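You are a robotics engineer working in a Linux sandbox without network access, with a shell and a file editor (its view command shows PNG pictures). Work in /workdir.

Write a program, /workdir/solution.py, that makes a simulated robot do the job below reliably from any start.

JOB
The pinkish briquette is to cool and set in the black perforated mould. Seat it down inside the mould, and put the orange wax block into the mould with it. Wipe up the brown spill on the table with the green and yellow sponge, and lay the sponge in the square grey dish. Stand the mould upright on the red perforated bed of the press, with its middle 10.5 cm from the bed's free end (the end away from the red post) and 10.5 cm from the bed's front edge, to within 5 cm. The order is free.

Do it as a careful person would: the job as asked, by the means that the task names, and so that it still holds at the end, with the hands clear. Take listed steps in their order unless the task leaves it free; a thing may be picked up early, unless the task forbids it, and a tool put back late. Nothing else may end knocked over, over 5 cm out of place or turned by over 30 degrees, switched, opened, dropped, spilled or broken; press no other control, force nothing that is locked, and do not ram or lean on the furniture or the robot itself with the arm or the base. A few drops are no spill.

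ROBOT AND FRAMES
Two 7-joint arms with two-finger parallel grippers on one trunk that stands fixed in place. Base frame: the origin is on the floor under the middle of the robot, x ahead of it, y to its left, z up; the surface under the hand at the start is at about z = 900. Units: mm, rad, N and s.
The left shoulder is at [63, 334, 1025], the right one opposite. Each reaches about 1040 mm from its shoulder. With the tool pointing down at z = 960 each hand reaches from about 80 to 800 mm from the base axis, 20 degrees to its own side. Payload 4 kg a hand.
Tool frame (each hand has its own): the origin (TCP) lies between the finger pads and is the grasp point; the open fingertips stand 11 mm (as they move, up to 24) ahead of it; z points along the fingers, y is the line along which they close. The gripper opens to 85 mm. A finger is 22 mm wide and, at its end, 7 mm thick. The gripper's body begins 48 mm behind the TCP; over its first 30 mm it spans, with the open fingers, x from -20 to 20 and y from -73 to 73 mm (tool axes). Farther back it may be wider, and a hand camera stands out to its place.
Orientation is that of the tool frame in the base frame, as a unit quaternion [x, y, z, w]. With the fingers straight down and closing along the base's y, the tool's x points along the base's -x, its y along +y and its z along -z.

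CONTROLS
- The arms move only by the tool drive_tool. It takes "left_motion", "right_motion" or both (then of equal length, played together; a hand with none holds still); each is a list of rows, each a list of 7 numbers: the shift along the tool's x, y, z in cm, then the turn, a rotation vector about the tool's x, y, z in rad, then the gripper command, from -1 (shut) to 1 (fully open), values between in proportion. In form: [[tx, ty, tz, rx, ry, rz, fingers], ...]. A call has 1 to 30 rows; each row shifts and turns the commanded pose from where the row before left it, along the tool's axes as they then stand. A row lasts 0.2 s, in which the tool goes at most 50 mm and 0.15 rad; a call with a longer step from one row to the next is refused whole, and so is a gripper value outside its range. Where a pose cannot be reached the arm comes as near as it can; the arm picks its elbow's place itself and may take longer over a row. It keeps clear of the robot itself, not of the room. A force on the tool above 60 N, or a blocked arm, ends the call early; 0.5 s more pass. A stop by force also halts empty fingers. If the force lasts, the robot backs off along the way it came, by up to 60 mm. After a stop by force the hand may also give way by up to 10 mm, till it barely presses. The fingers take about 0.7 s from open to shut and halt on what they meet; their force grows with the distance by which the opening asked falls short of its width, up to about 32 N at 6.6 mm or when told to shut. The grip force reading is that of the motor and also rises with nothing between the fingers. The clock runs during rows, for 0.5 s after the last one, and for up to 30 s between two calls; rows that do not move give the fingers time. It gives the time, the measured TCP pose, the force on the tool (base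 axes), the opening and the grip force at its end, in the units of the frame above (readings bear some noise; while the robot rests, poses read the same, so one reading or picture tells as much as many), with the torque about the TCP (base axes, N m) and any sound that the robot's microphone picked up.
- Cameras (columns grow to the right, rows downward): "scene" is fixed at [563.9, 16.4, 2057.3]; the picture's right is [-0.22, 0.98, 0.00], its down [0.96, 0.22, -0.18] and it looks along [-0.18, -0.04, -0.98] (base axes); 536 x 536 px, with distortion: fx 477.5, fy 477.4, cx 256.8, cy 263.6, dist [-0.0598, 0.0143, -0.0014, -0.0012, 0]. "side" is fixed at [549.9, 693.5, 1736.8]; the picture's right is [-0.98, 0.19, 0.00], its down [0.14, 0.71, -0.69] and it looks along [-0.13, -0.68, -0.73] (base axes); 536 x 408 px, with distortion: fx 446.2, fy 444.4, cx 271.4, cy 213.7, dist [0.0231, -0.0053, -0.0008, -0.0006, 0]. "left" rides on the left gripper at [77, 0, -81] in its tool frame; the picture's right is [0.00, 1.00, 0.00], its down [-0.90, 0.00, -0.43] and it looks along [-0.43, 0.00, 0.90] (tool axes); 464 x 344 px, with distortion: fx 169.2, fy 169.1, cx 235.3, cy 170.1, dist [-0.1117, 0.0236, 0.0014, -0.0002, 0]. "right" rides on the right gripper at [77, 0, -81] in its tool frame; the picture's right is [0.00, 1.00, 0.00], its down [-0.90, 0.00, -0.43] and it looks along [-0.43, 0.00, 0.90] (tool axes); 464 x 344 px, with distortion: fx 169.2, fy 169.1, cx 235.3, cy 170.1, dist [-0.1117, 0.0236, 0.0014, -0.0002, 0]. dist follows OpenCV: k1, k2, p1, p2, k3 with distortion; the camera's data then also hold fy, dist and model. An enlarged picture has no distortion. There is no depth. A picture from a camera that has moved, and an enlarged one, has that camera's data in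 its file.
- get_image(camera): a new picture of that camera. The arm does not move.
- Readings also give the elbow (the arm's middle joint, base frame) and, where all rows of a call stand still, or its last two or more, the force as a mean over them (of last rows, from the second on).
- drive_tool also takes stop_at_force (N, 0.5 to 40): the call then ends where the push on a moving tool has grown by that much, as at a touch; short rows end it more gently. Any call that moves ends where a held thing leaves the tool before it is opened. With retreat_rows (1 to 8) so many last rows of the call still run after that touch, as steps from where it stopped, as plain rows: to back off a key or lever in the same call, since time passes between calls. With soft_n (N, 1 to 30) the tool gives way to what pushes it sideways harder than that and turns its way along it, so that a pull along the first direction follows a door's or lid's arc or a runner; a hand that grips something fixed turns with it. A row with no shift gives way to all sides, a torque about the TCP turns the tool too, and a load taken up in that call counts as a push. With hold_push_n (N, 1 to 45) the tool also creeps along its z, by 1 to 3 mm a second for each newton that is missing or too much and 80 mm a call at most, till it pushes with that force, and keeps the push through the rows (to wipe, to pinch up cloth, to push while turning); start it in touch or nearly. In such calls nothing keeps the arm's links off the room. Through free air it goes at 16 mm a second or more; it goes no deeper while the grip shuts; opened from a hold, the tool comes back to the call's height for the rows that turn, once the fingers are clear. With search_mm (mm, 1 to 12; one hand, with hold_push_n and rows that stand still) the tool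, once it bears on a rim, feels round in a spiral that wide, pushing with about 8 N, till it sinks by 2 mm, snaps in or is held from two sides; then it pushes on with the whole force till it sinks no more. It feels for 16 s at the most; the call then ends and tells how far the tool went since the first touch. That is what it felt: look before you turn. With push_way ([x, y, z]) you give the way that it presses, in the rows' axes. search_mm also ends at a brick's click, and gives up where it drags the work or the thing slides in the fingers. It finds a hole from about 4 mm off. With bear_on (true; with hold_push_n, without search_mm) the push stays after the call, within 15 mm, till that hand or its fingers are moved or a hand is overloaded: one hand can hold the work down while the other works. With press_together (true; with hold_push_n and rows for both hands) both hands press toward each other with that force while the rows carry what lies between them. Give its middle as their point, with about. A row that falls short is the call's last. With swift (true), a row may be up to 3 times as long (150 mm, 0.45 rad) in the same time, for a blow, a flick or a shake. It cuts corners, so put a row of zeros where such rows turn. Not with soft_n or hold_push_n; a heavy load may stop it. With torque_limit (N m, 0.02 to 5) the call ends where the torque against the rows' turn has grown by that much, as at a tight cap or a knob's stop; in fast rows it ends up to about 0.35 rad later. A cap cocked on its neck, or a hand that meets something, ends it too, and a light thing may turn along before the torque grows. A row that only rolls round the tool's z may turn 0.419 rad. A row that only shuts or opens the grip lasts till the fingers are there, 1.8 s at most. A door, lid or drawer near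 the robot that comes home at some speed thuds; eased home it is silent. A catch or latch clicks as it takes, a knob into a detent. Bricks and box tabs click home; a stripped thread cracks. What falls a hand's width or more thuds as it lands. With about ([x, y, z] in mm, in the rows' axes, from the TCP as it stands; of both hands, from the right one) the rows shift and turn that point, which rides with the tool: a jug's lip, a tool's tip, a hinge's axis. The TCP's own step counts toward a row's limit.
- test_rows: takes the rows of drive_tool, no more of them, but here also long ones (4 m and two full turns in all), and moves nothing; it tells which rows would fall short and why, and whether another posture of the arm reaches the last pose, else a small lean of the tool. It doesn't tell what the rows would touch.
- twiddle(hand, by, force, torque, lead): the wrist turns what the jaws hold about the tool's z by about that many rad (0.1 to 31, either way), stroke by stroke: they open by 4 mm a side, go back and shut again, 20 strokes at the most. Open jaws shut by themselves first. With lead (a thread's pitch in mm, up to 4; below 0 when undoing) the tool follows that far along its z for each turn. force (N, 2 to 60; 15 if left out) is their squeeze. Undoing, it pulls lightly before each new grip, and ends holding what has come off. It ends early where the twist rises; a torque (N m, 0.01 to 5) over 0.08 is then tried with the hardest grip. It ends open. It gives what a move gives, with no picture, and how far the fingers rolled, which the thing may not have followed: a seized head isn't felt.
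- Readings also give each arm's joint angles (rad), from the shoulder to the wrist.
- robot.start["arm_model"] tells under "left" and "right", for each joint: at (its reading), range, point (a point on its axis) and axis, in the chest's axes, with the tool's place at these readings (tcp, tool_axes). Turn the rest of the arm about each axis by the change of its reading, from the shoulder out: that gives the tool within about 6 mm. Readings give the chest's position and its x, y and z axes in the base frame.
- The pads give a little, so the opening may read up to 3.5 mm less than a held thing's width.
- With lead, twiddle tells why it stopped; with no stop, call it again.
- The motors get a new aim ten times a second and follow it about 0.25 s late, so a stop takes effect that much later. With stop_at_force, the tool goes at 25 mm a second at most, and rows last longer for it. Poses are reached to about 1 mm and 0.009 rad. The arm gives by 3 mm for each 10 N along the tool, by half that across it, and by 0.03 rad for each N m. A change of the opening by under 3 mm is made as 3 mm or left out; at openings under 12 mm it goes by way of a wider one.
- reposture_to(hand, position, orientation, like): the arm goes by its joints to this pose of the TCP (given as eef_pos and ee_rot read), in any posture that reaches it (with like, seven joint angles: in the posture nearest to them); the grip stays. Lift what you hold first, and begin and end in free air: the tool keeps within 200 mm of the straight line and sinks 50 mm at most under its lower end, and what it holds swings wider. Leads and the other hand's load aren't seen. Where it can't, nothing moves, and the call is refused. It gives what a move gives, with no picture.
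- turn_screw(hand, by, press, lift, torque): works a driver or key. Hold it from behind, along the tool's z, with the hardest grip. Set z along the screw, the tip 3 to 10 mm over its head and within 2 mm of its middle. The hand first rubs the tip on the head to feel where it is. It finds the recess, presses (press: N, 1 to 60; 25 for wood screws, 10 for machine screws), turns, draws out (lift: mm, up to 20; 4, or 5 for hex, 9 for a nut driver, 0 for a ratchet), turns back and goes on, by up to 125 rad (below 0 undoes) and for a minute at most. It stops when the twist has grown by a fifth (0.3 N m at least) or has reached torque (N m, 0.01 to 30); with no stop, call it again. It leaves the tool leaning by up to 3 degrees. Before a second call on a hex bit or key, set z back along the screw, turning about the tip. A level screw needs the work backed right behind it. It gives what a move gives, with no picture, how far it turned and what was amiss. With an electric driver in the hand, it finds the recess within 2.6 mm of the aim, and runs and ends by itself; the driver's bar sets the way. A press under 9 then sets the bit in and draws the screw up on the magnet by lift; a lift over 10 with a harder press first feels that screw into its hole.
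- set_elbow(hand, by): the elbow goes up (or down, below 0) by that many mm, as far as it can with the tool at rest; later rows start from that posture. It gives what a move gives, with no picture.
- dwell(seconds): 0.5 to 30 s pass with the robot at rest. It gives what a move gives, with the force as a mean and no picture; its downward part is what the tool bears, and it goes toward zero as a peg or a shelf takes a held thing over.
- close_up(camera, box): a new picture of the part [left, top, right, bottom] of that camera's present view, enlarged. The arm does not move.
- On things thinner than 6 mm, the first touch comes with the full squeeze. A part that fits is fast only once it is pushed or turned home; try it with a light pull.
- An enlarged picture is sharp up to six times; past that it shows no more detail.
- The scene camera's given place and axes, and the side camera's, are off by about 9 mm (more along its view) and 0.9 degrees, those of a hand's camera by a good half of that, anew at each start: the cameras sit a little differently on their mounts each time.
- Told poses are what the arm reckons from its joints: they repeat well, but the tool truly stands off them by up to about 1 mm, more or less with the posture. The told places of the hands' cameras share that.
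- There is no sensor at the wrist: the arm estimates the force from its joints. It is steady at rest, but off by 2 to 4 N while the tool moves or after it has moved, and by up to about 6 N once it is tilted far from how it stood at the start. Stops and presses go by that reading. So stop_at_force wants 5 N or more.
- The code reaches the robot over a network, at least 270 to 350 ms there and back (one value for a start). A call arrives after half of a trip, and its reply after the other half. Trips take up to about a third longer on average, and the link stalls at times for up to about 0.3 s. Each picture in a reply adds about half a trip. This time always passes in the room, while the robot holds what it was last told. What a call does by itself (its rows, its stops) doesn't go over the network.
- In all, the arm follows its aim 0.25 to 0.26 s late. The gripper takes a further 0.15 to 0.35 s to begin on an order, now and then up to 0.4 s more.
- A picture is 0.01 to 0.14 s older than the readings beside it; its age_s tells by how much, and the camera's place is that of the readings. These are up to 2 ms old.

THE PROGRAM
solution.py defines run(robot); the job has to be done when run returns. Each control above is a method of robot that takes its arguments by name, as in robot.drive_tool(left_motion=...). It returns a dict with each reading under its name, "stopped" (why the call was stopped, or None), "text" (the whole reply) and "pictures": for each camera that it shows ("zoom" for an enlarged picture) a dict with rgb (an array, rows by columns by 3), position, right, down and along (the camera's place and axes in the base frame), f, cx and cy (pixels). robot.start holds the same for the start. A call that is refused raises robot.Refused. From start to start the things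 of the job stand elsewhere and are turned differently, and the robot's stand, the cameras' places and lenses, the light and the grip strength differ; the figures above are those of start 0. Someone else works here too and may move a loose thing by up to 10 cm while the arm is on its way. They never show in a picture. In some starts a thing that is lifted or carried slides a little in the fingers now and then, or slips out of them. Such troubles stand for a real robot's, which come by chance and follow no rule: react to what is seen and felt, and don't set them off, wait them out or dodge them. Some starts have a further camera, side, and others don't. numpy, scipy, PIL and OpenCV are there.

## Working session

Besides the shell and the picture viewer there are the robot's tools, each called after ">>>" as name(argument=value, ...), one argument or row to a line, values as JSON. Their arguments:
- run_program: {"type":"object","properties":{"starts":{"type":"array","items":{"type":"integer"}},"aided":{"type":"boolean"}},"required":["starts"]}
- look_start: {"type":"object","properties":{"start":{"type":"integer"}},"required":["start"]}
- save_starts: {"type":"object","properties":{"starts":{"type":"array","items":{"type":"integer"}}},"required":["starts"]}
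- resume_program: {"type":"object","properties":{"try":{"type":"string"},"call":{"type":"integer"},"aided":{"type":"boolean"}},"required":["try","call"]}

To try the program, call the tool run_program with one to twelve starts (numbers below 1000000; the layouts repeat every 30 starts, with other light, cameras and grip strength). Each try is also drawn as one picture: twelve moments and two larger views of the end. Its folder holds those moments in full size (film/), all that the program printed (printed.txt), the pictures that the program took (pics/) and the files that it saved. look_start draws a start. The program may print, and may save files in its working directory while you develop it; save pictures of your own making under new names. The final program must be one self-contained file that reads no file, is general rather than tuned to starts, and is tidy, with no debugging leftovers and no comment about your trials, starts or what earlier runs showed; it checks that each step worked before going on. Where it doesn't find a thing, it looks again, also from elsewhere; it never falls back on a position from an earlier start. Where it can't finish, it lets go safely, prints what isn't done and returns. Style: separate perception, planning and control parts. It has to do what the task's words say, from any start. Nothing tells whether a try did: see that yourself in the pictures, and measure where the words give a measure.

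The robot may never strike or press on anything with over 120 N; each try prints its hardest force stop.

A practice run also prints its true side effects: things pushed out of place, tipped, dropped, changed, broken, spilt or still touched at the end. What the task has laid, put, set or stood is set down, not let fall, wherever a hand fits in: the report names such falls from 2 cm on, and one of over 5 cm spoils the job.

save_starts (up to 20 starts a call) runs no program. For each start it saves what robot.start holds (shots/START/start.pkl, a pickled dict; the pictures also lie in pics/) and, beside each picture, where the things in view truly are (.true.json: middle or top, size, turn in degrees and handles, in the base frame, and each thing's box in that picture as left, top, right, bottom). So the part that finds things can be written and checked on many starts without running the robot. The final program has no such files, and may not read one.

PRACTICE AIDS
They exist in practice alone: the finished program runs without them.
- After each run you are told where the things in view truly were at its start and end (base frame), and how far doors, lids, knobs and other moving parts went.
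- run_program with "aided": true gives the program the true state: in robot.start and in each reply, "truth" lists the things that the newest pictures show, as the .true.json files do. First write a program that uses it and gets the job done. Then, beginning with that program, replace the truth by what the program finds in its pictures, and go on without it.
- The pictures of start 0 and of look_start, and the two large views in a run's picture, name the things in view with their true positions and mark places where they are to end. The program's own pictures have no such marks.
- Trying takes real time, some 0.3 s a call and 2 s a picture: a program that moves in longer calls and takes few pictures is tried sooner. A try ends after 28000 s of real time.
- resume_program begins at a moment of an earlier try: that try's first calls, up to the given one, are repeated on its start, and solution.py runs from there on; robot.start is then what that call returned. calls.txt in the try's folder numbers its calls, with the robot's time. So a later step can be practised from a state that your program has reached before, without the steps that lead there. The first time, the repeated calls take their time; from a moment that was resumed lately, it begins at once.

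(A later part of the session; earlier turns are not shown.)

View /workdir/dev/m0.png

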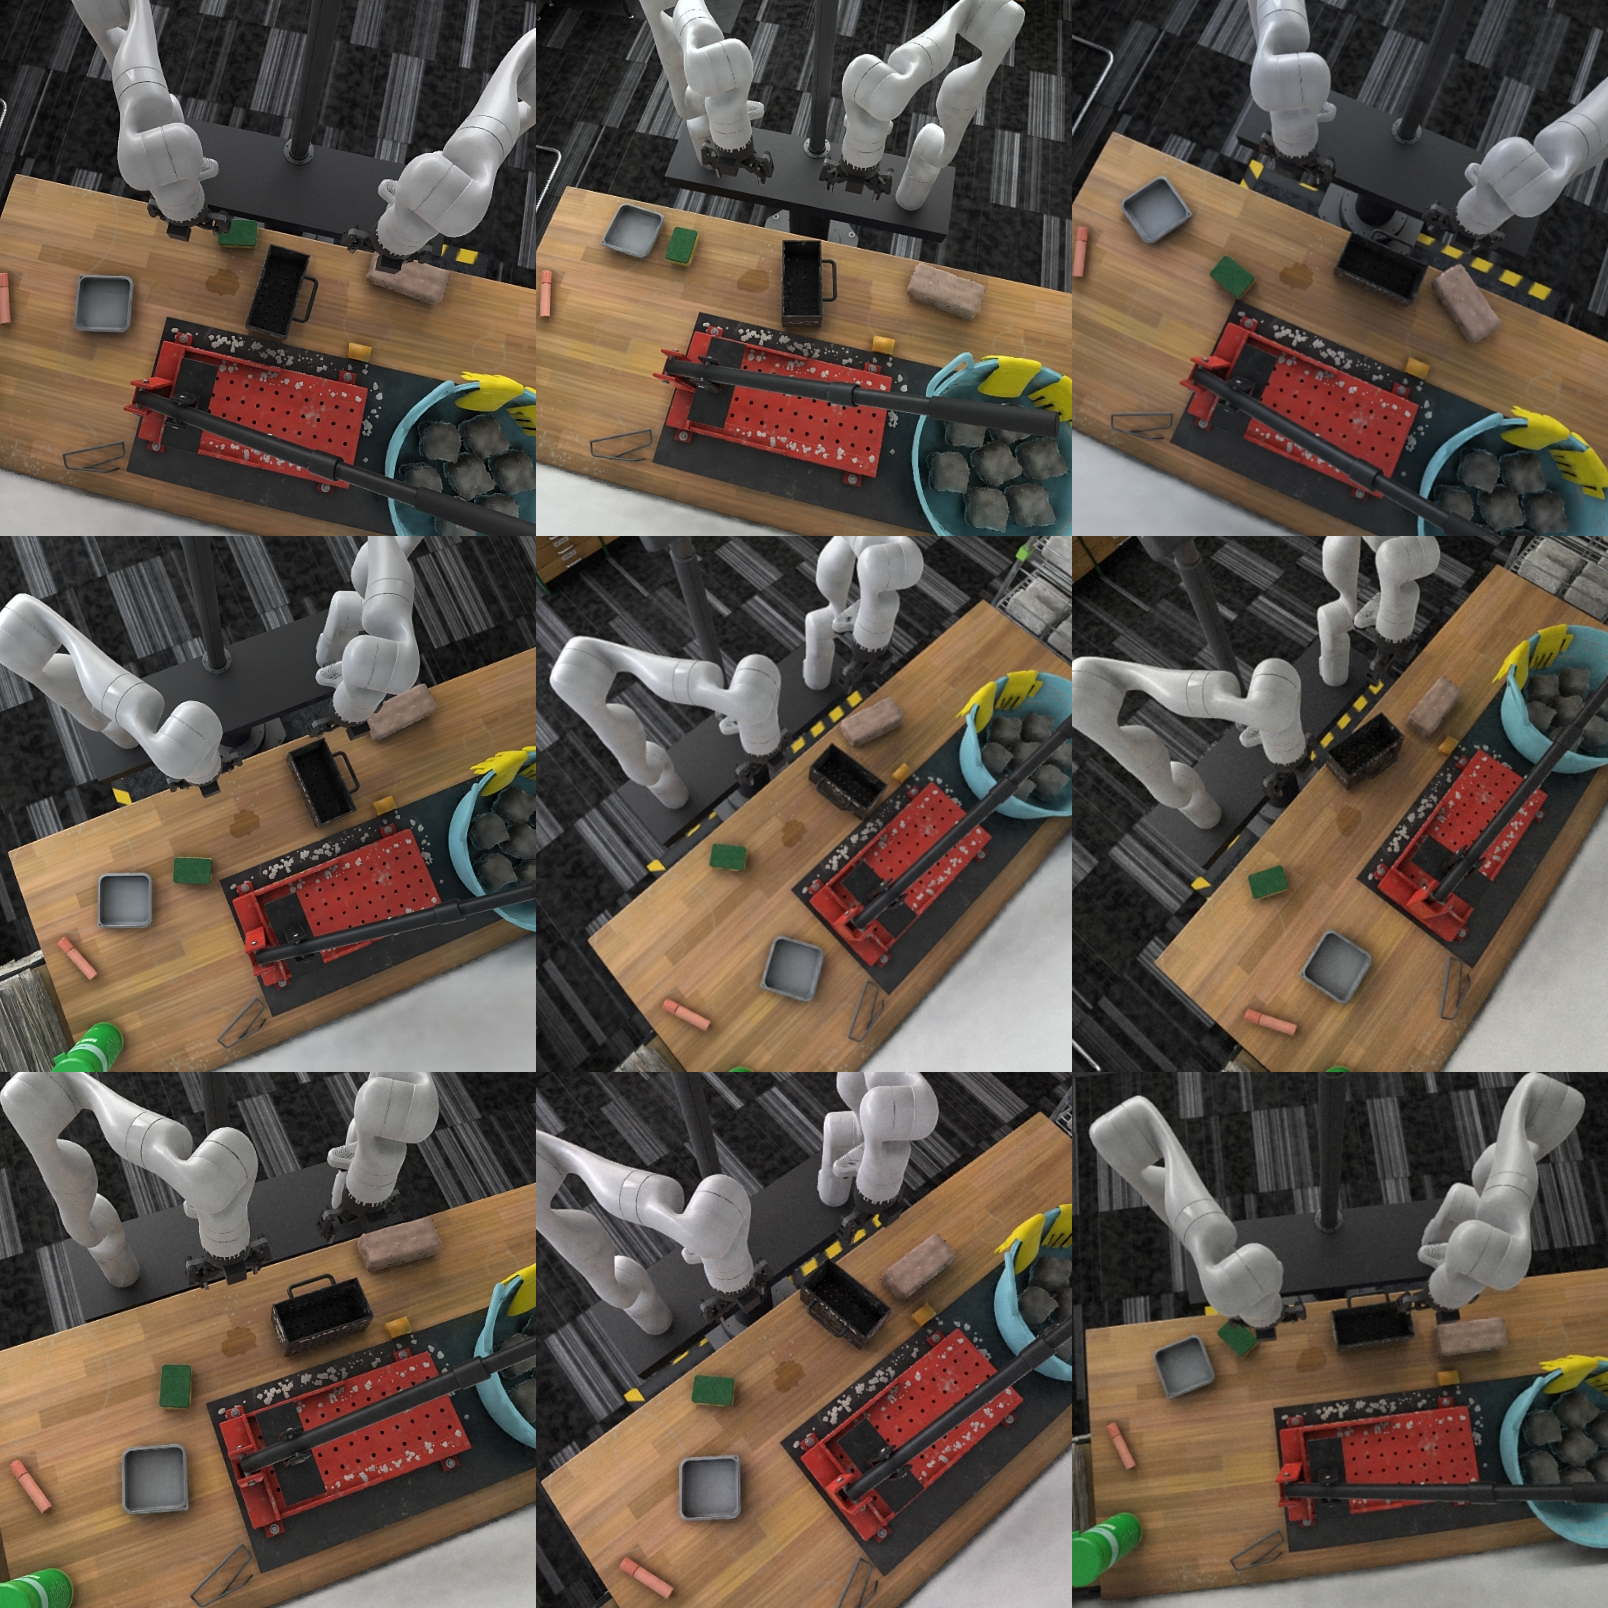

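```bash
cd /workdir; cat > solution.py <<'E'
import numpy as np
def run(robot):
    print(robot.start.keys())
    for cam,box in [('scene',[235,235,335,345]),('scene',[355,235,465,325]),('scene',[120,310,400,500]),('scene',[180,210,280,310]),('side',[230,180,350,280]),('side',[330,290,430,405]),('side',[10,90,270,360]),('side',[235,300,295,360])]:
        r=robot.close_up(camera=cam,box=box)
        print(r['text'])
        print({k:(v if k!='rgb' else v.shape) for k,v in r['pictures']['zoom'].items()})
    print(r.keys())
    r=robot.get_image(camera='left')
    print(r.keys(), r['text'])
    r=robot.drive_tool(left_motion=[[0,0,0,0,0,0,1]])
    print(r.keys(), r['text'], r['pictures'].keys())
    r=robot.test_rows(left_motion=[[0,0,10,0,0,0,1],[-100,0,0,0,0,0,1]])
    print(r)
E
```

```text
(no output)
```

>>> run_program(
  starts=[0],
  aided=true,
)

```text
start 0: the program ran to its end; ended at 6 s after 11 calls; force stops 0; side effects: sponge was laid on the spill, not wiped over it; picture: runs/002_start0/film.png
truly, at the start (base frame, mm): wet paper briquette middle [287.0, 326.0, 928.0], turned -7.0 degrees; briquette mould middle [401.0, 49.0, 950.0], turned -94.0 degrees; wax block middle [490.0, 250.0, 911.0], turned -90.0 degrees; sponge middle [273.0, -99.0, 916.0]; clip dish middle [516.0, -374.0, 912.0], turned 11.0 degrees; press loading bed top [680.0, 155.0, 945.0], turned -90.0 degrees; briquette press ram middle [680.0, -95.0, 1092.0], slid to 0.0 (shut -2.0, open 50.0); briquette press lever middle [680.0, 90.0, 1324.0], turned to -0.0 degrees (shut 0.0, open 38.0); rubber glove middle [510.0, 513.0, 1028.0], its own corners [[547.0, 567.0, 973.0], [555.0, 469.0, 973.0], [485.0, 480.0, 952.0], [474.0, 558.0, 975.0]], 35%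 lying open
truly, at the end (base frame, mm): wet paper briquette middle [287.0, 326.0, 928.0], turned -7.0 degrees; briquette mould middle [401.0, 49.0, 950.0], turned -94.0 degrees; wax block middle [490.0, 250.0, 911.0], turned -90.0 degrees; sponge middle [273.0, -99.0, 916.0]; clip dish middle [516.0, -374.0, 912.0], turned 11.0 degrees; press loading bed top [680.0, 155.0, 945.0], turned -90.0 degrees; briquette press ram middle [680.0, -95.0, 1092.0], slid to 0.0 (shut -2.0, open 50.0); briquette press lever middle [680.0, 90.0, 1324.0], turned to -0.0 degrees (shut 0.0, open 38.0); rubber glove middle [510.0, 513.0, 1028.0], its own corners [[547.0, 567.0, 973.0], [555.0, 469.0, 973.0], [485.0, 480.0, 952.0], [474.0, 558.0, 975.0]], 35% lying open
truly, parts that move: briquette press ram slides from -2 (shut) to 50 (open) mm: 0 at the start, 0 to 0 on the way, 0 at the end; briquette press lever turns from 0 (shut) to 38 (open) degrees: -0 at the start, -0 to -0 on the way, -0 at the end
0, 336.3, 1446.1]
right_eef_pos: [342.6, -156.5, 1190.9]
right_ee_rot: [0.001, 1.0, 0.0, 0.0]
right_wrist_force: [0.0, -0.1, 0.0]
right_mean force: [0.0, -0.04, -0.04]
right_wrist_torque: [0.02, 0.01, -0.01]
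right_opening: 85.3
right_grasp_force: 0.0
right_joint angles: [0.545, 0.052, -0.003, 1.34, 0.002, 1.749, 2.594]
right_elbow: [82.0, -322.9, 1445.0]
left joints allow a turn about the tool's z of: [0.349, -5.585]
chest position: [0.0, -0.1, 1024.8]
chest axes: [[1.0, 0.0, 0.0], [0.0, 1.0, 0.0], [0.0, 0.0, 1.0]] dict_keys([])
{'stopped': None, 'text': 'left hand would fall short: row 2 (row 2: joint 6 at its end (1 is at the shoulder); short by 671.0 mm and 0.0 rad; no clear posture reaches the last pose from here)', 'left hand would fall short': 'row 2 (row 2: joint 6 at its end (1 is at the shoulder); short by 671.0 mm and 0.0 rad; no clear posture reaches the last pose from here)', 'truth': [{'name': 'wet paper briquette', 'centre': [287.0, 326.0, 928.0], 'size': [80.0, 178.0, 57.0], 'yaw': -7.0, 'tilt': 0, 'foot_top_z': [900.0, 957.0]}, {'name': 'briquette mould', 'centre': [401.0, 49.0, 950.0], 'size': [136.0, 196.0, 100.0], 'yaw': -94.0, 'tilt': 0, 'foot_top_z': [900.0, 1000.0], 'handles': [[405.0, 109.0, 980.0]]}, {'name': 'wax block', 'centre': [490.0, 250.0, 911.0], 'size': [50.0, 35.0, 22.0], 'yaw': -90.0, 'tilt': 0, 'foot_top_z': [900.0, 922.0]}, {'name': 'sponge', 'centre': [273.0, -99.0, 916.0], 'corners': [[311.0, -138.0, 903.0], [294.0, -50.0, 903.0], [235.0, -60.0, 903.0], [251.0, -148.0, 917.0]], 'top_z': 932.0}, {'name': 'clip dish', 'centre': [516.0, -374.0, 912.0], 'size': [130.0, 130.0, 25.0], 'yaw': 11.0, 'tilt': 0, 'foot_top_z': [900.0, 925.0]}, {'name': 'press loading bed', 'top': [680.0, 155.0, 945.0], 'size': [200.0, 200.0], 'yaw': -90.0}, {'name': 'briquette press ram', 'centre': [680.0, -95.0, 1092.0], 'moves': 'slides', 'axis': [0.0, 0.0, -1.0], 'now': 0.0, 'shut_open': [-2.0, 50.0]}, {'name': 'briquette press lever', 'centre': [680.0, 90.0, 1324.0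], 'handles': [[680.0, 308.0, 1481.0]], 'moves': 'turns', 'axis': [-1.0, 0.0, 0.0], 'pivot': [680.0, -180.0, 1132.0], 'now': -0.0, 'shut_open': [0.0, 38.0]}, {'name': 'rubber glove', 'centre': [510.0, 513.0, 1028.0], 'corners': [[561.0, 475.0, 974.0], [547.0, 567.0, 973.0], [474.0, 558.0, 975.0], [505.0, 447.0, 1063.0]], 'top_z': 1084.0, 'own_corners': [[547.0, 567.0, 973.0], [555.0, 469.0, 973.0], [485.0, 480.0, 952.0], [474.0, 558.0, 975.0]], 'lies_open': 0.35}], 'pictures': {}}
```

```bash
cd /workdir; ls -R runs/002_start0; cat runs/002_start0/printed.txt | cut -c1-600 | head -80; cat runs/002_start0/calls.txt | cut -c1-200
```

```text
runs/002_start0:
calls.txt
film
film.png
pics
printed.txt
solution.py

runs/002_start0/film:
00_0s.png
01_0s.png
02_0s.png
03_6s.png
04_6s.png
05_6s.png
06_6s.png
07_6s.png
08_6s.png
09_6s.png
10_6s.png
11_6s.png

runs/002_start0/pics:
000_left.json
000_left.png
000_right.json
000_right.png
000_scene.json
000_scene.png
000_side.json
000_side.png
001_zoom.json
001_zoom.png
002_zoom.json
002_zoom.png
003_zoom.json
003_zoom.png
004_zoom.json
004_zoom.png
005_zoom.json
005_zoom.png
006_zoom.json
006_zoom.png
007_zoom.json
007_zoom.png
008_zoom.json
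008_zoom.png
009_left.json
009_left.png
dict_keys(['stopped', 'text', 't', 'left_eef_pos', 'left_ee_rot', 'left_wrist_force', 'left_wrist_torque', 'left_opening', 'left_grasp_force', 'left_joint angles', 'left_elbow', 'right_eef_pos', 'right_ee_rot', 'right_wrist_force', 'right_wrist_torque', 'right_opening', 'right_grasp_force', 'right_joint angles', 'right_elbow', 'chest position', 'chest axes', 'truth', 'pictures', 'arm_model'])
4.85 times; it has an f, cx and cy of its own
{'position': array([ 563.9,   16.4, 2057.3]), 'right': array([-0.2191,  0.9757,  0.    ]), 'down': array([ 0.9591,  0.2154, -0.1837]), 'along': array([-0.1792, -0.0402, -0.983 ]), 'f': 2317.5, 'cx': 130.3, 'cy': 139.0, 'age_s': 0.1, 'rgb': (536, 536, 3)}
4.76 times; it has an f, cx and cy of its own
{'position': array([ 563.9,   16.4, 2057.3]), 'right': array([-0.2191,  0.9757,  0.    ]), 'down': array([ 0.9591,  0.2154, -0.1837]), 'along': array([-0.1792, -0.0402, -0.983 ]), 'f': 2272.5, 'cx': -469.2, 'cy': 188.1, 'age_s': 0.118, 'rgb': (536, 536, 3)}
1.88 times; it has an f, cx and cy of its own
{'position': array([ 563.9,   16.4, 2057.3]), 'right': array([-0.2191,  0.9757,  0.    ]), 'down': array([ 0.9591,  0.2154, -0.1837]), 'along': array([-0.1792, -0.0402, -0.983 ]), 'f': 895.5, 'cx': 261.1, 'cy': -2.5, 'age_s': 0.089, 'rgb': (536, 536, 3)}
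5.35 times; it has an f, cx and cy of its own
{'position': array([ 563.9,   16.4, 2057.3]), 'right': array([-0.2191,  0.9757,  0.    ]), 'down': array([ 0.9591,  0.2154, -0.1837]), 'along': array([-0.1792, -0.0402, -0.983 ]), 'f': 2556.1, 'cx': 411.5, 'cy': 287.0, 'age_s': 0.097, 'rgb': (536, 536, 3)}
4.07 times; it has an f, cx and cy of its own
{'position': array([ 549.9,  693.5, 1736.8]), 'right': array([-0.9822,  0.1879,  0.    ]), 'down': array([ 0.1364,  0.7129, -0.6878]), 'along': array([-0.1292, -0.6756, -0.7259]), 'f': 1815.0, 'cx': 192.3, 'cy': 137.5, 'age_s': 0.105, 'rgb': (408, 536, 3)}
3.55 times; it has an f, cx and cy of its own
{'position': array([ 549.9,  693.5, 1736.8]), 'right': array([-0.9822,  0.1879,  0.    ]), 'down': array([ 0.1364,  0.7129, -0.6878]), 'along': array([-0.1292, -0.6756, -0.7259]), 'f': 1584.5, 'cx': -116.6, 'cy': -271.7, 'age_s': 0.11, 'rgb': (408, 536, 3)}
1.51 times; it has an f, cx and cy of its own
{'position': array([ 549.9,  693.5, 1736.8]), 'right': array([-0.9822,  0.1879,  0.    ]), 'down': array([ 0.1364,  0.7129, -0.6878]), 'along': array([-0.1292, -0.6756, -0.7259]), 'f': 673.5, 'cx': 425.7, 'cy': 186.9, 'age_s': 0.088, 'rgb': (408, 536, 3)}
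6.80 times; it has an f, cx and cy of its own
{'position': array([ 549.9,  693.5, 1736.8]), 'right': array([-0.9822,  0.1879,  0.    ]), 'down': array([ 0.1364,  0.7129, -0.6878]), 'along': array([-0.1292, -0.6756, -0.7259]), 'f': 3036.0, 'cx': 311.3, 'cy': -589.5, 'age_s': 0.096, 'rgb': (408, 536, 3)}
dict_keys(['stopped', 'text', '6.80 times; it has an f, cx and cy of its own', 'truth', 'pictures'])
dict_keys(['stopped', 'text', 'taken', 'truth', 'pictures']) taken
dict_keys(['stopped', 'text', 't', 'left_eef_pos', 'left_ee_rot', 'left_wrist_force', 'left_mean force', 'left_wrist_torque', 'left_opening', 'left_grasp_force', 'left_joint angles', 'left_elbow', 'right_eef_pos', 'right_ee_rot', 'right_wrist_force', 'right_mean force', 'right_wrist_torque', 'right_opening', 'right_grasp_force', 'right_joint angles', 'right_elbow', "left joints allow a turn about the tool's z of", 'chest position', 'chest axes', 'truth', 'pictures']) t: 5.7
left_eef_pos: [325.4, 188.4, 1222.1]
left_ee_rot: [0.001, 1.0, 0.0, -0.001]
left_wrist_force: [0.0, -0.1, 0.0]
left_mean force: [0.02, 0.01, 0.01]
left_wrist_torque: [0.02, 0.01, 0.03]
left_opening: 85.3
left_grasp_force: 0.1
left_joint angles: [0.709, -0.009, 0.22, 1.302, 0.002, 1.85, 2.655]
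left_elbow: [62.0, 336.3, 1446.1]
right_eef_pos: [342.6, -156.5, 1190.9]
right_ee_rot: [0.001, 1.0, 0.0, 0.0]
right_wrist_force: [0.0, -0.1, 0.0]
right_mean force: [0.0, -0.04, -0.04]
right_wrist_torque: [0.02, 0.01, -0.01]
right_opening: 85.3
right_grasp_force: 0.0
right_joint angles: [0.545, 0.052, -0.003, 1.34, 0.002, 1.749, 2.594]
right_elbow: [82.0, -322.9, 1445.0]
left joints allow a turn about the tool's z of: [0.349, -5.585]
chest position: [0.0, -0.1, 1024.8]
chest axes: [[1.0, 0.0, 0.0], [0.0, 1.0, 0.0], [0.0, 0.0, 1.0]] dict_keys([])
{'stopped': None, 'text': 'left hand would fall short: row 2 (row 2: joint 6 at its end (1 is at the shoulder); short by 671.0 mm and 0.0 rad; no clear posture reaches the last pose from here)', 'left hand would fall short': 'row 2 (row 2: joint 6 at its end (1 is at the shoulder); short by 671.0 mm and 0.0 rad; no clear posture reaches the last pose from here)', 'truth': [{'name': 'wet paper briquette', 'centre': [287.0, 326.0, 928.0], 'size': [80.0, 178.0, 57.0], 'yaw': -7.0, 'tilt': 0, 'foot_top_z': [900.0, 957.0]}, {'name': 'briquette mould', 'centre': [401.0, 49.0, 950.0], 'size': [136.0,
1 0.2 s close_up
2 0.9 s close_up
3 1.4 s close_up
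4 1.9 s close_up
5 2.4 s close_up
6 3.0 s close_up
7 3.5 s close_up
8 4.0 s close_up
9 4.4 s get_image
10 5.7 s drive_tool
11 6.0 s test_rows
```

```bash
cd /workdir; python3 - <<'E'
import cv2,numpy as np
ims=[cv2.imread(f'runs/002_start0/pics/00{i}_zoom.png') for i in range(1,9)]
cv2.imwrite('dev/m.png',np.vstack([np.hstack(ims[:2]),np.hstack(ims[2:4])]))
cv2.imwrite('dev/m2.png',np.vstack([np.hstack(ims[4:6]),np.hstack(ims[6:8])]))
E
```

```text
(no output)
```

View /workdir/dev/m.png

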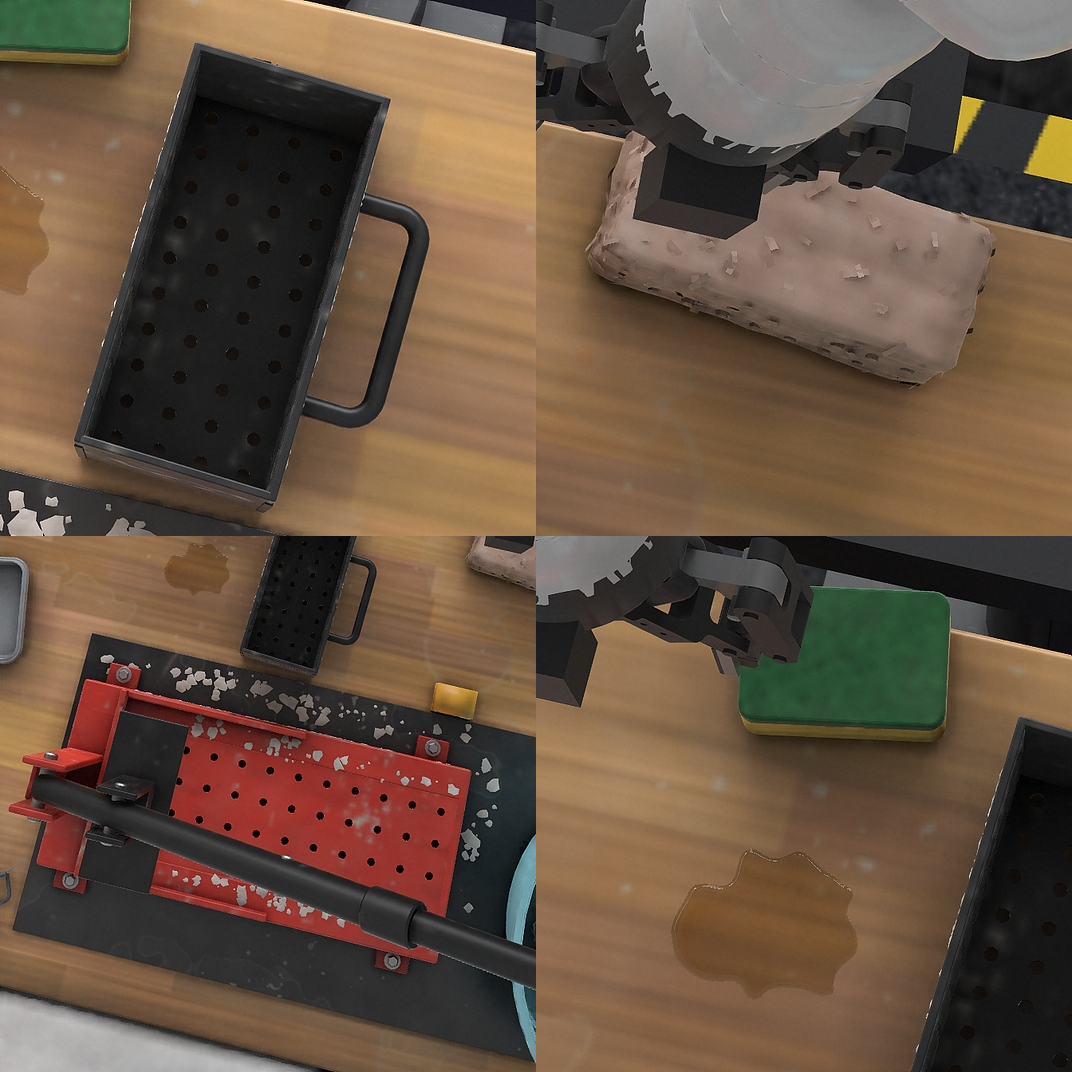

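View /workdir/dev/m2.png

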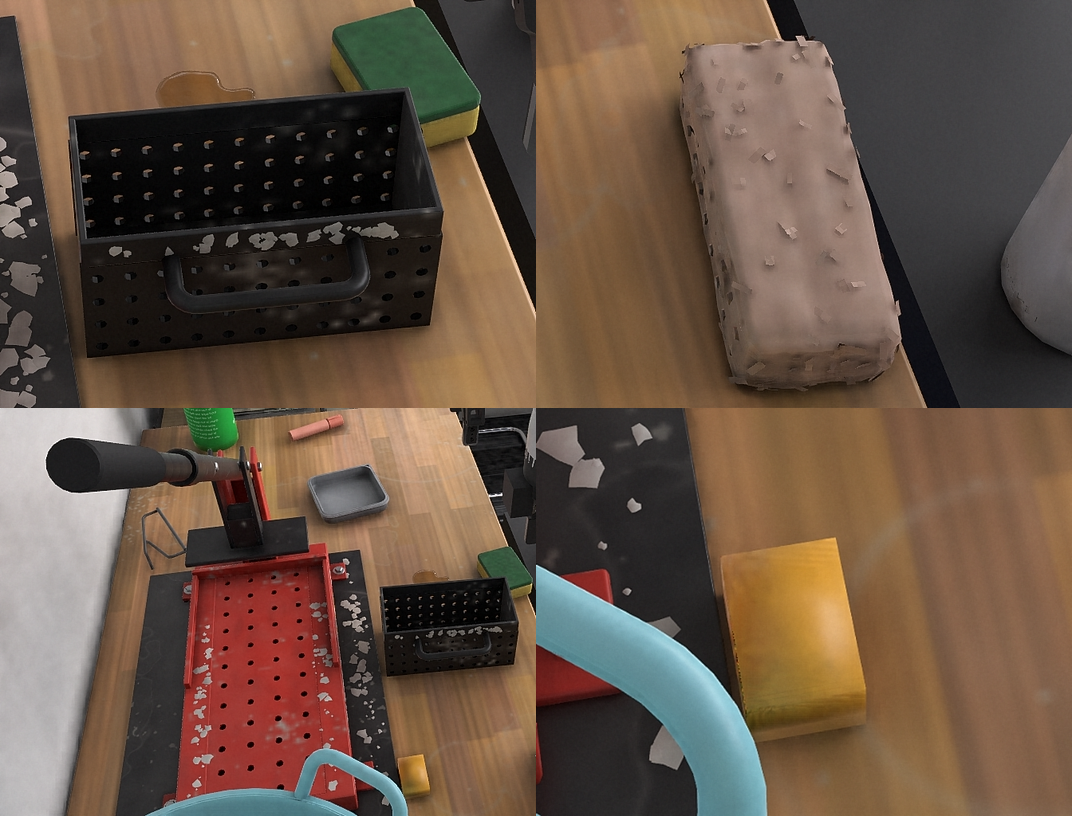

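View /workdir/runs/002_start0/film.png

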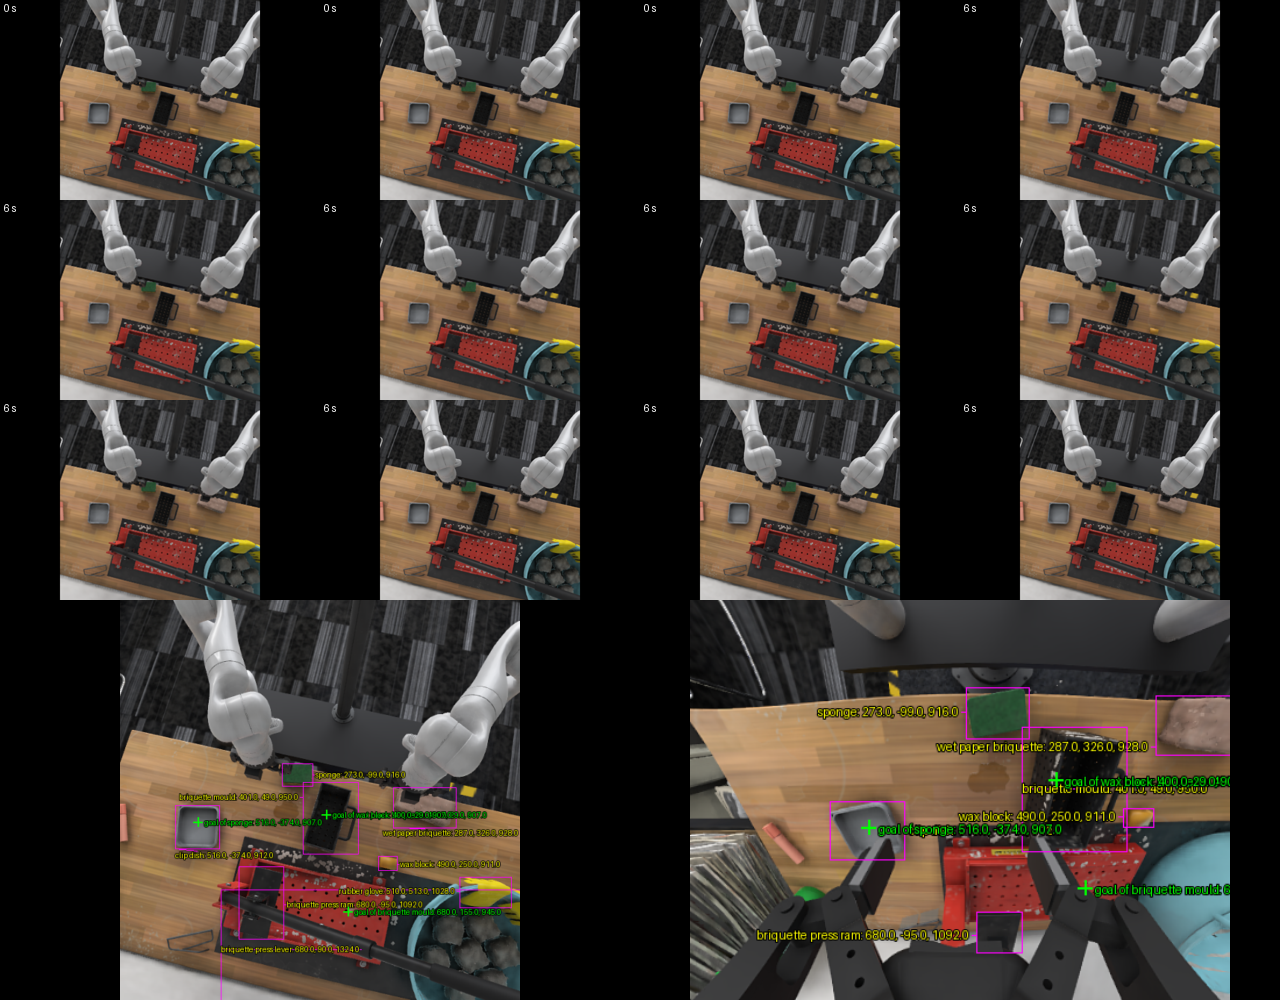

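```bash
cd /workdir; cat > dev/lib0.py <<'E'
import numpy as np, cv2, pickle
from scipy.spatial.transform import Rotation as Rot
np.set_printoptions(precision=1, suppress=True, linewidth=160)
DOWN=np.diag([-1.,1,-1])
def Rz(a): return Rot.from_rotvec([0,0,a]).as_matrix()
def down(yaw, tilt=0.0):
    return Rz(np.radians(yaw))@DOWN@Rot.from_rotvec([0,np.radians(tilt),0]).as_matrix()
class Arm:
    def __init__(s,robot,side):
        s.robot,s.side=robot,side; s.r=robot.start; s.g=1.0
    @property
    def p(s): return np.array(s.r[s.side+'_eef_pos'])
    @property
    def R(s): return Rot.from_quat(s.r[s.side+'_ee_rot']).as_matrix()
    def get(s,k): return s.r.get(s.side+'_'+k)
    def rows(s,p,R,step=40,rstep=0.14):
        p0,R0=s.p,s.R
        rv=Rot.from_matrix(R0.T@R).as_rotvec()
        n=int(max(1,np.ceil(np.linalg.norm(p-p0)/step),np.ceil(np.linalg.norm(rv)/rstep)))
        out=[];Rc=R0
        for i in range(n):
            out.append([*(Rc.T@(p-p0)/n/10),*(rv/n),s.g]); Rc=Rc@Rot.from_rotvec(rv/n).as_matrix()
        return [[float(v) for v in r] for r in out]
    def drive(s,rows,**kw):
        for i in range(0,len(rows),30):
            s.r=s.robot.drive_tool(**{s.side+'_motion':rows[i:i+30]},**kw)
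            if s.r['stopped']: print('  STOP',s.r['stopped']); break
        return s.r
    def move(s,p=None,R=None,step=40,rstep=0.14,tag='',**kw):
        p=s.p if p is None else np.array(p,float); R=s.R if R is None else R
        s.drive(s.rows(p,R,step,rstep),**kw)
        s.show(tag+' move err %s %.3f'%(s.p-p,np.linalg.norm(Rot.from_matrix(s.R.T@R).as_rotvec())))
    def grip(s,mm,n=3,tag=''):
        s.g=float(np.clip(mm/85*2-1,-1,1)); s.drive([[0,0,0,0,0,0,s.g]]*n); s.show(tag+' grip %.1f'%mm)
    def rest(s,tag=''):
        s.drive([[0,0,0,0,0,0,s.g]]*4); s.show(tag+' rest')
    def show(s,tag):
        print('t=%.1f'%s.r['t'],s.side,tag,'p',s.p,'F',s.get('mean force') or s.get('wrist_force'),'T',s.get('wrist_torque'),'open',s.get('opening'),s.get('grasp_force'),'q',s.get('joint angles'),[ (k,v) for k,v in s.r.items() if 'sound' in k or 'heard' in k])
def truth(robot,name,cam='scene'):
    r=robot.get_image(camera=cam)
    for t in r['truth']:
        if name in t['name']: return t
def proj(pic,P):
    d=np.atleast_2d(P)-pic['position']
    x=d@pic['right']/(d@pic['along']); y=d@pic['down']/(d@pic['along'])
    if 'dist' in pic:
        k1,k2,p1,p2,k3=pic['dist']; r2=x*x+y*y; k=1+k1*r2+k2*r2*r2
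        x,y=x*k+2*p1*x*y+p2*(r2+2*x*x), y*k+p1*(r2+2*y*y)+2*p2*x*y
    return np.c_[pic['f']*x+pic['cx'],pic.get('fy',pic['f'])*y+pic['cy']]
def zoom(robot,cam,P,half=60):
    pic=robot.start['pictures'][cam]
    u,v=proj(pic,np.array(P,float))[0]
    h,w=pic['rgb'].shape[:2]
    return robot.close_up(camera=cam,box=[int(max(0,u-half)),int(max(0,v-half)),int(min(w,u+half)),int(min(h,v+half))])
E
cat > dev/e1.py <<'E'
def run(robot):
    L=Arm(robot,'left'); 
    L.move([390,320,1100],down(90))
    robot.get_image(camera='left')
    L.move([390,320,985],down(90))
    robot.get_image(camera='left')
    zoom(robot,'side',[390,320,990],70)
    L.move([390,320,945],down(90),step=5,stop_at_force=8)
    zoom(robot,'side',[390,320,970],70)
    for w in (82,79,76,73,70,0): L.grip(w)
    zoom(robot,'side',[390,320,970],70)
    L.move([390,320,1000]); L.rest()
    print(truth(robot,'wet'))
    robot.get_image(camera='left')
    L.move([390,320,935],step=5,stop_at_force=8); L.rest()
    print(L.r['text'])
    L.grip(85)
    L.move([390,320,1100])
    print(truth(robot,'wet'))
    # pinch the long wall away from the handle
    L.grip(35)
    L.move([420+46,80,1060],down(90))
    robot.get_image(camera='left')
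    L.move([420+46,80,985],down(90),step=5,stop_at_force=8); L.rest()
    L.grip(0); L.grip(0)
    zoom(robot,'side',[440,80,990],70)
    L.move([420+46,80,1030],step=5); L.rest()
    zoom(robot,'side',[440,80,990],70)
    print(truth(robot,'mould'))
    robot.dwell(seconds=5)
    print(truth(robot,'mould'))
    L.move([420+46,80,985],step=5); L.rest()
    L.grip(35)
    L.move([420+46,80,1060],down(90))
    print(truth(robot,'mould'))
    # depth of the floor
    L.grip(0)
    L.move([420,80,1060],down(180))
    L.move([420,80,960],down(180),step=5,stop_at_force=8); L.rest()
    zoom(robot,'side',[440,80,990],70)
    L.move([420,80,1160],down(180))
E
cat dev/lib0.py dev/e1.py > solution.py
```

```text
(no output)
```

>>> run_program(
  starts=[18],
  aided=true,
)

```text
start 18: the program ran to its end; ended at 81 s after 48 calls; force stops 0; side effects: sponge was laid on the spill, not wiped over it; picture: runs/003_start18/film.png
truly, at the start (base frame, mm): wet paper briquette middle [390.0, 320.0, 928.0], turned 0.0 degrees; briquette mould middle [400.0, 80.0, 950.0], turned 0.0 degrees; wax block middle [490.0, 250.0, 911.0], turned -90.0 degrees; sponge middle [287.0, -329.0, 916.0]; clip dish middle [626.0, -445.0, 912.0], turned 134.0 degrees; press loading bed top [680.0, 155.0, 945.0], turned -90.0 degrees; briquette press lever middle [680.0, 90.0, 1324.0], turned to -0.0 degrees (shut 0.0, open 38.0); briquette press ram middle [680.0, -95.0, 1092.0], slid to 0.0 (shut -2.0, open 50.0); rubber glove middle [510.0, 513.0, 1028.0], its own corners [[547.0, 567.0, 973.0], [555.0, 469.0, 973.0], [485.0, 480.0, 952.0], [474.0, 558.0, 975.0]], 35% lying open
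truly, at the end (base frame, mm): wet paper briquette middle [390.0, 321.0, 928.0], turned 0.0 degrees; briquette mould middle [334.0, 119.0, 950.0], turned 0.0 degrees; wax block middle [490.0, 250.0, 911.0], turned -90.0 degrees; sponge middle [287.0, -329.0, 916.0]; clip dish middle [626.0, -445.0, 912.0], turned 134.0 degrees; press loading bed top [680.0, 155.0, 945.0], turned -90.0 degrees; briquette press lever middle [680.0, 90.0, 1324.0], turned to -0.0 degrees (shut 0.0, open 38.0); briquette press ram middle [680.0, -95.0, 1092.0], slid to 0.0 (shut -2.0, open 50.0)
truly, parts that move: briquette press lever turns from 0 (shut) to 38 (open) degrees: -0 at the start, -0 to -0 on the way, -0 at the end; briquette press ram slides from -2 (shut) to 50 (open) mm: 0 at the start, 0 to 0 on the way, 0 at the end
6] T [0.01, -0.11, -0.03] open 0.0 32.8 q [0.56, 0.447, 0.019, 1.48, -0.01, 1.213, 1.031] []
t=49.5 left  move err [ 0.1  0.5 -0.4] 0.003 p [ 466.1   80.5 1029.6] F [0.1, 0.7, 1.1] T [-0.03, 0.15, -0.18] open 0.0 31.5 q [0.557, 0.415, 0.014, 1.382, -0.009, 1.344, 1.03] []
t=51.2 left  rest p [ 466.    80.6 1029.4] F [-0.04, 0.93, 0.89] T [-0.07, 0.15, -0.19] open 0.0 32.1 q [0.557, 0.415, 0.014, 1.382, -0.009, 1.344, 1.03] []
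{'name': 'briquette mould', 'centre': [334.0, 119.0, 950.0], 'size': [136.0, 196.0, 100.0], 'yaw': 1.0, 'tilt': 0, 'foot_top_z': [900.0, 1000.0], 'handles': [[274.0, 118.0, 980.0]]}
{'name': 'briquette mould', 'centre': [334.0, 119.0, 950.0], 'size': [136.0, 196.0, 100.0], 'yaw': 1.0, 'tilt': 0, 'foot_top_z': [900.0, 1000.0], 'handles': [[274.0, 118.0, 980.0]]}
t=61.2 left  move err [ 0.5 -0.3  0.6] 0.003 p [466.5  79.7 985.6] F [-0.1, -0.1, 1.5] T [0.08, -0.01, 0.03] open 0.0 31.7 q [0.553, 0.449, 0.007, 1.477, -0.005, 1.218, 1.028] []
t=62.9 left  rest p [466.5  79.7 986. ] F [-0.25, -0.2, 1.45] T [0.09, -0.03, 0.03] open 0.0 31.9 q [0.553, 0.449, 0.007, 1.475, -0.005, 1.218, 1.028] []
t=64.9 left  grip 35.0 p [466.5  79.7 985.9] F [-0.26, -0.19, 1.46] T [0.11, -0.05, 0.03] open 34.8 0.0 q [0.553, 0.449, 0.007, 1.475, -0.005, 1.218, 1.028] []
t=66.3 left  move err [-0.5 -0.4  0.2] 0.003 p [ 465.5   79.6 1060.2] F [-2.1, 0.6, -0.4] T [-0.03, -0.49, -0.13] open 34.8 0.1 q [0.55, 0.401, 0.0, 1.304, -0.002, 1.435, 1.023] []
{'name': 'briquette mould', 'centre': [334.0, 119.0, 950.0], 'size': [136.0, 196.0, 100.0], 'yaw': 1.0, 'tilt': 0, 'foot_top_z': [900.0, 1000.0], 'handles': [[274.0, 118.0, 980.0]]}
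t=68.6 left  grip 0.0 p [ 465.5   79.5 1059.7] F [-1.98, 0.51, -0.48] T [0.0, -0.48, -0.13] open 0.0 32.3 q [0.55, 0.403, 0.0, 1.304, -0.002, 1.435, 1.023] []
t=71.9 left  move err [-0.3 -0.4  0.1] 0.007 p [ 419.7   79.6 1060.1] F [-1.0, 0.3, 1.3] T [0.1, -0.06, -0.16] open 0.0 32.2 q [0.819, 0.309, 0.297, 1.45, -0.089, 1.391, -0.525] []
t=77.0 left  move err [ 0.3 -0.2 -1.3] 0.006 p [420.3  79.8 958.7] F [-0.2, 0.0, 0.9] T [0.08, 0.02, -0.03] open 0.0 32.2 q [0.822, 0.394, 0.302, 1.67, -0.126, 1.098, -0.48] []
t=78.6 left  rest p [420.4  79.5 958.9] F [-0.02, -0.13, 0.8] T [0.08, 0.04, -0.03] open 0.0 32.6 q [0.822, 0.394, 0.302, 1.669, -0.126, 1.098, -0.48] []
t=81.1 left  move err [0.5 1.  0.1] 0.006 p [ 420.5   81.  1160.1] F [-0.7, 0.1, -0.7] T [-0.03, -0.14, 0.01] open 0.0 31.8 q [0.792, 0.305, 0.3, 1.134, -0.094, 1.712, -0.517] []
```

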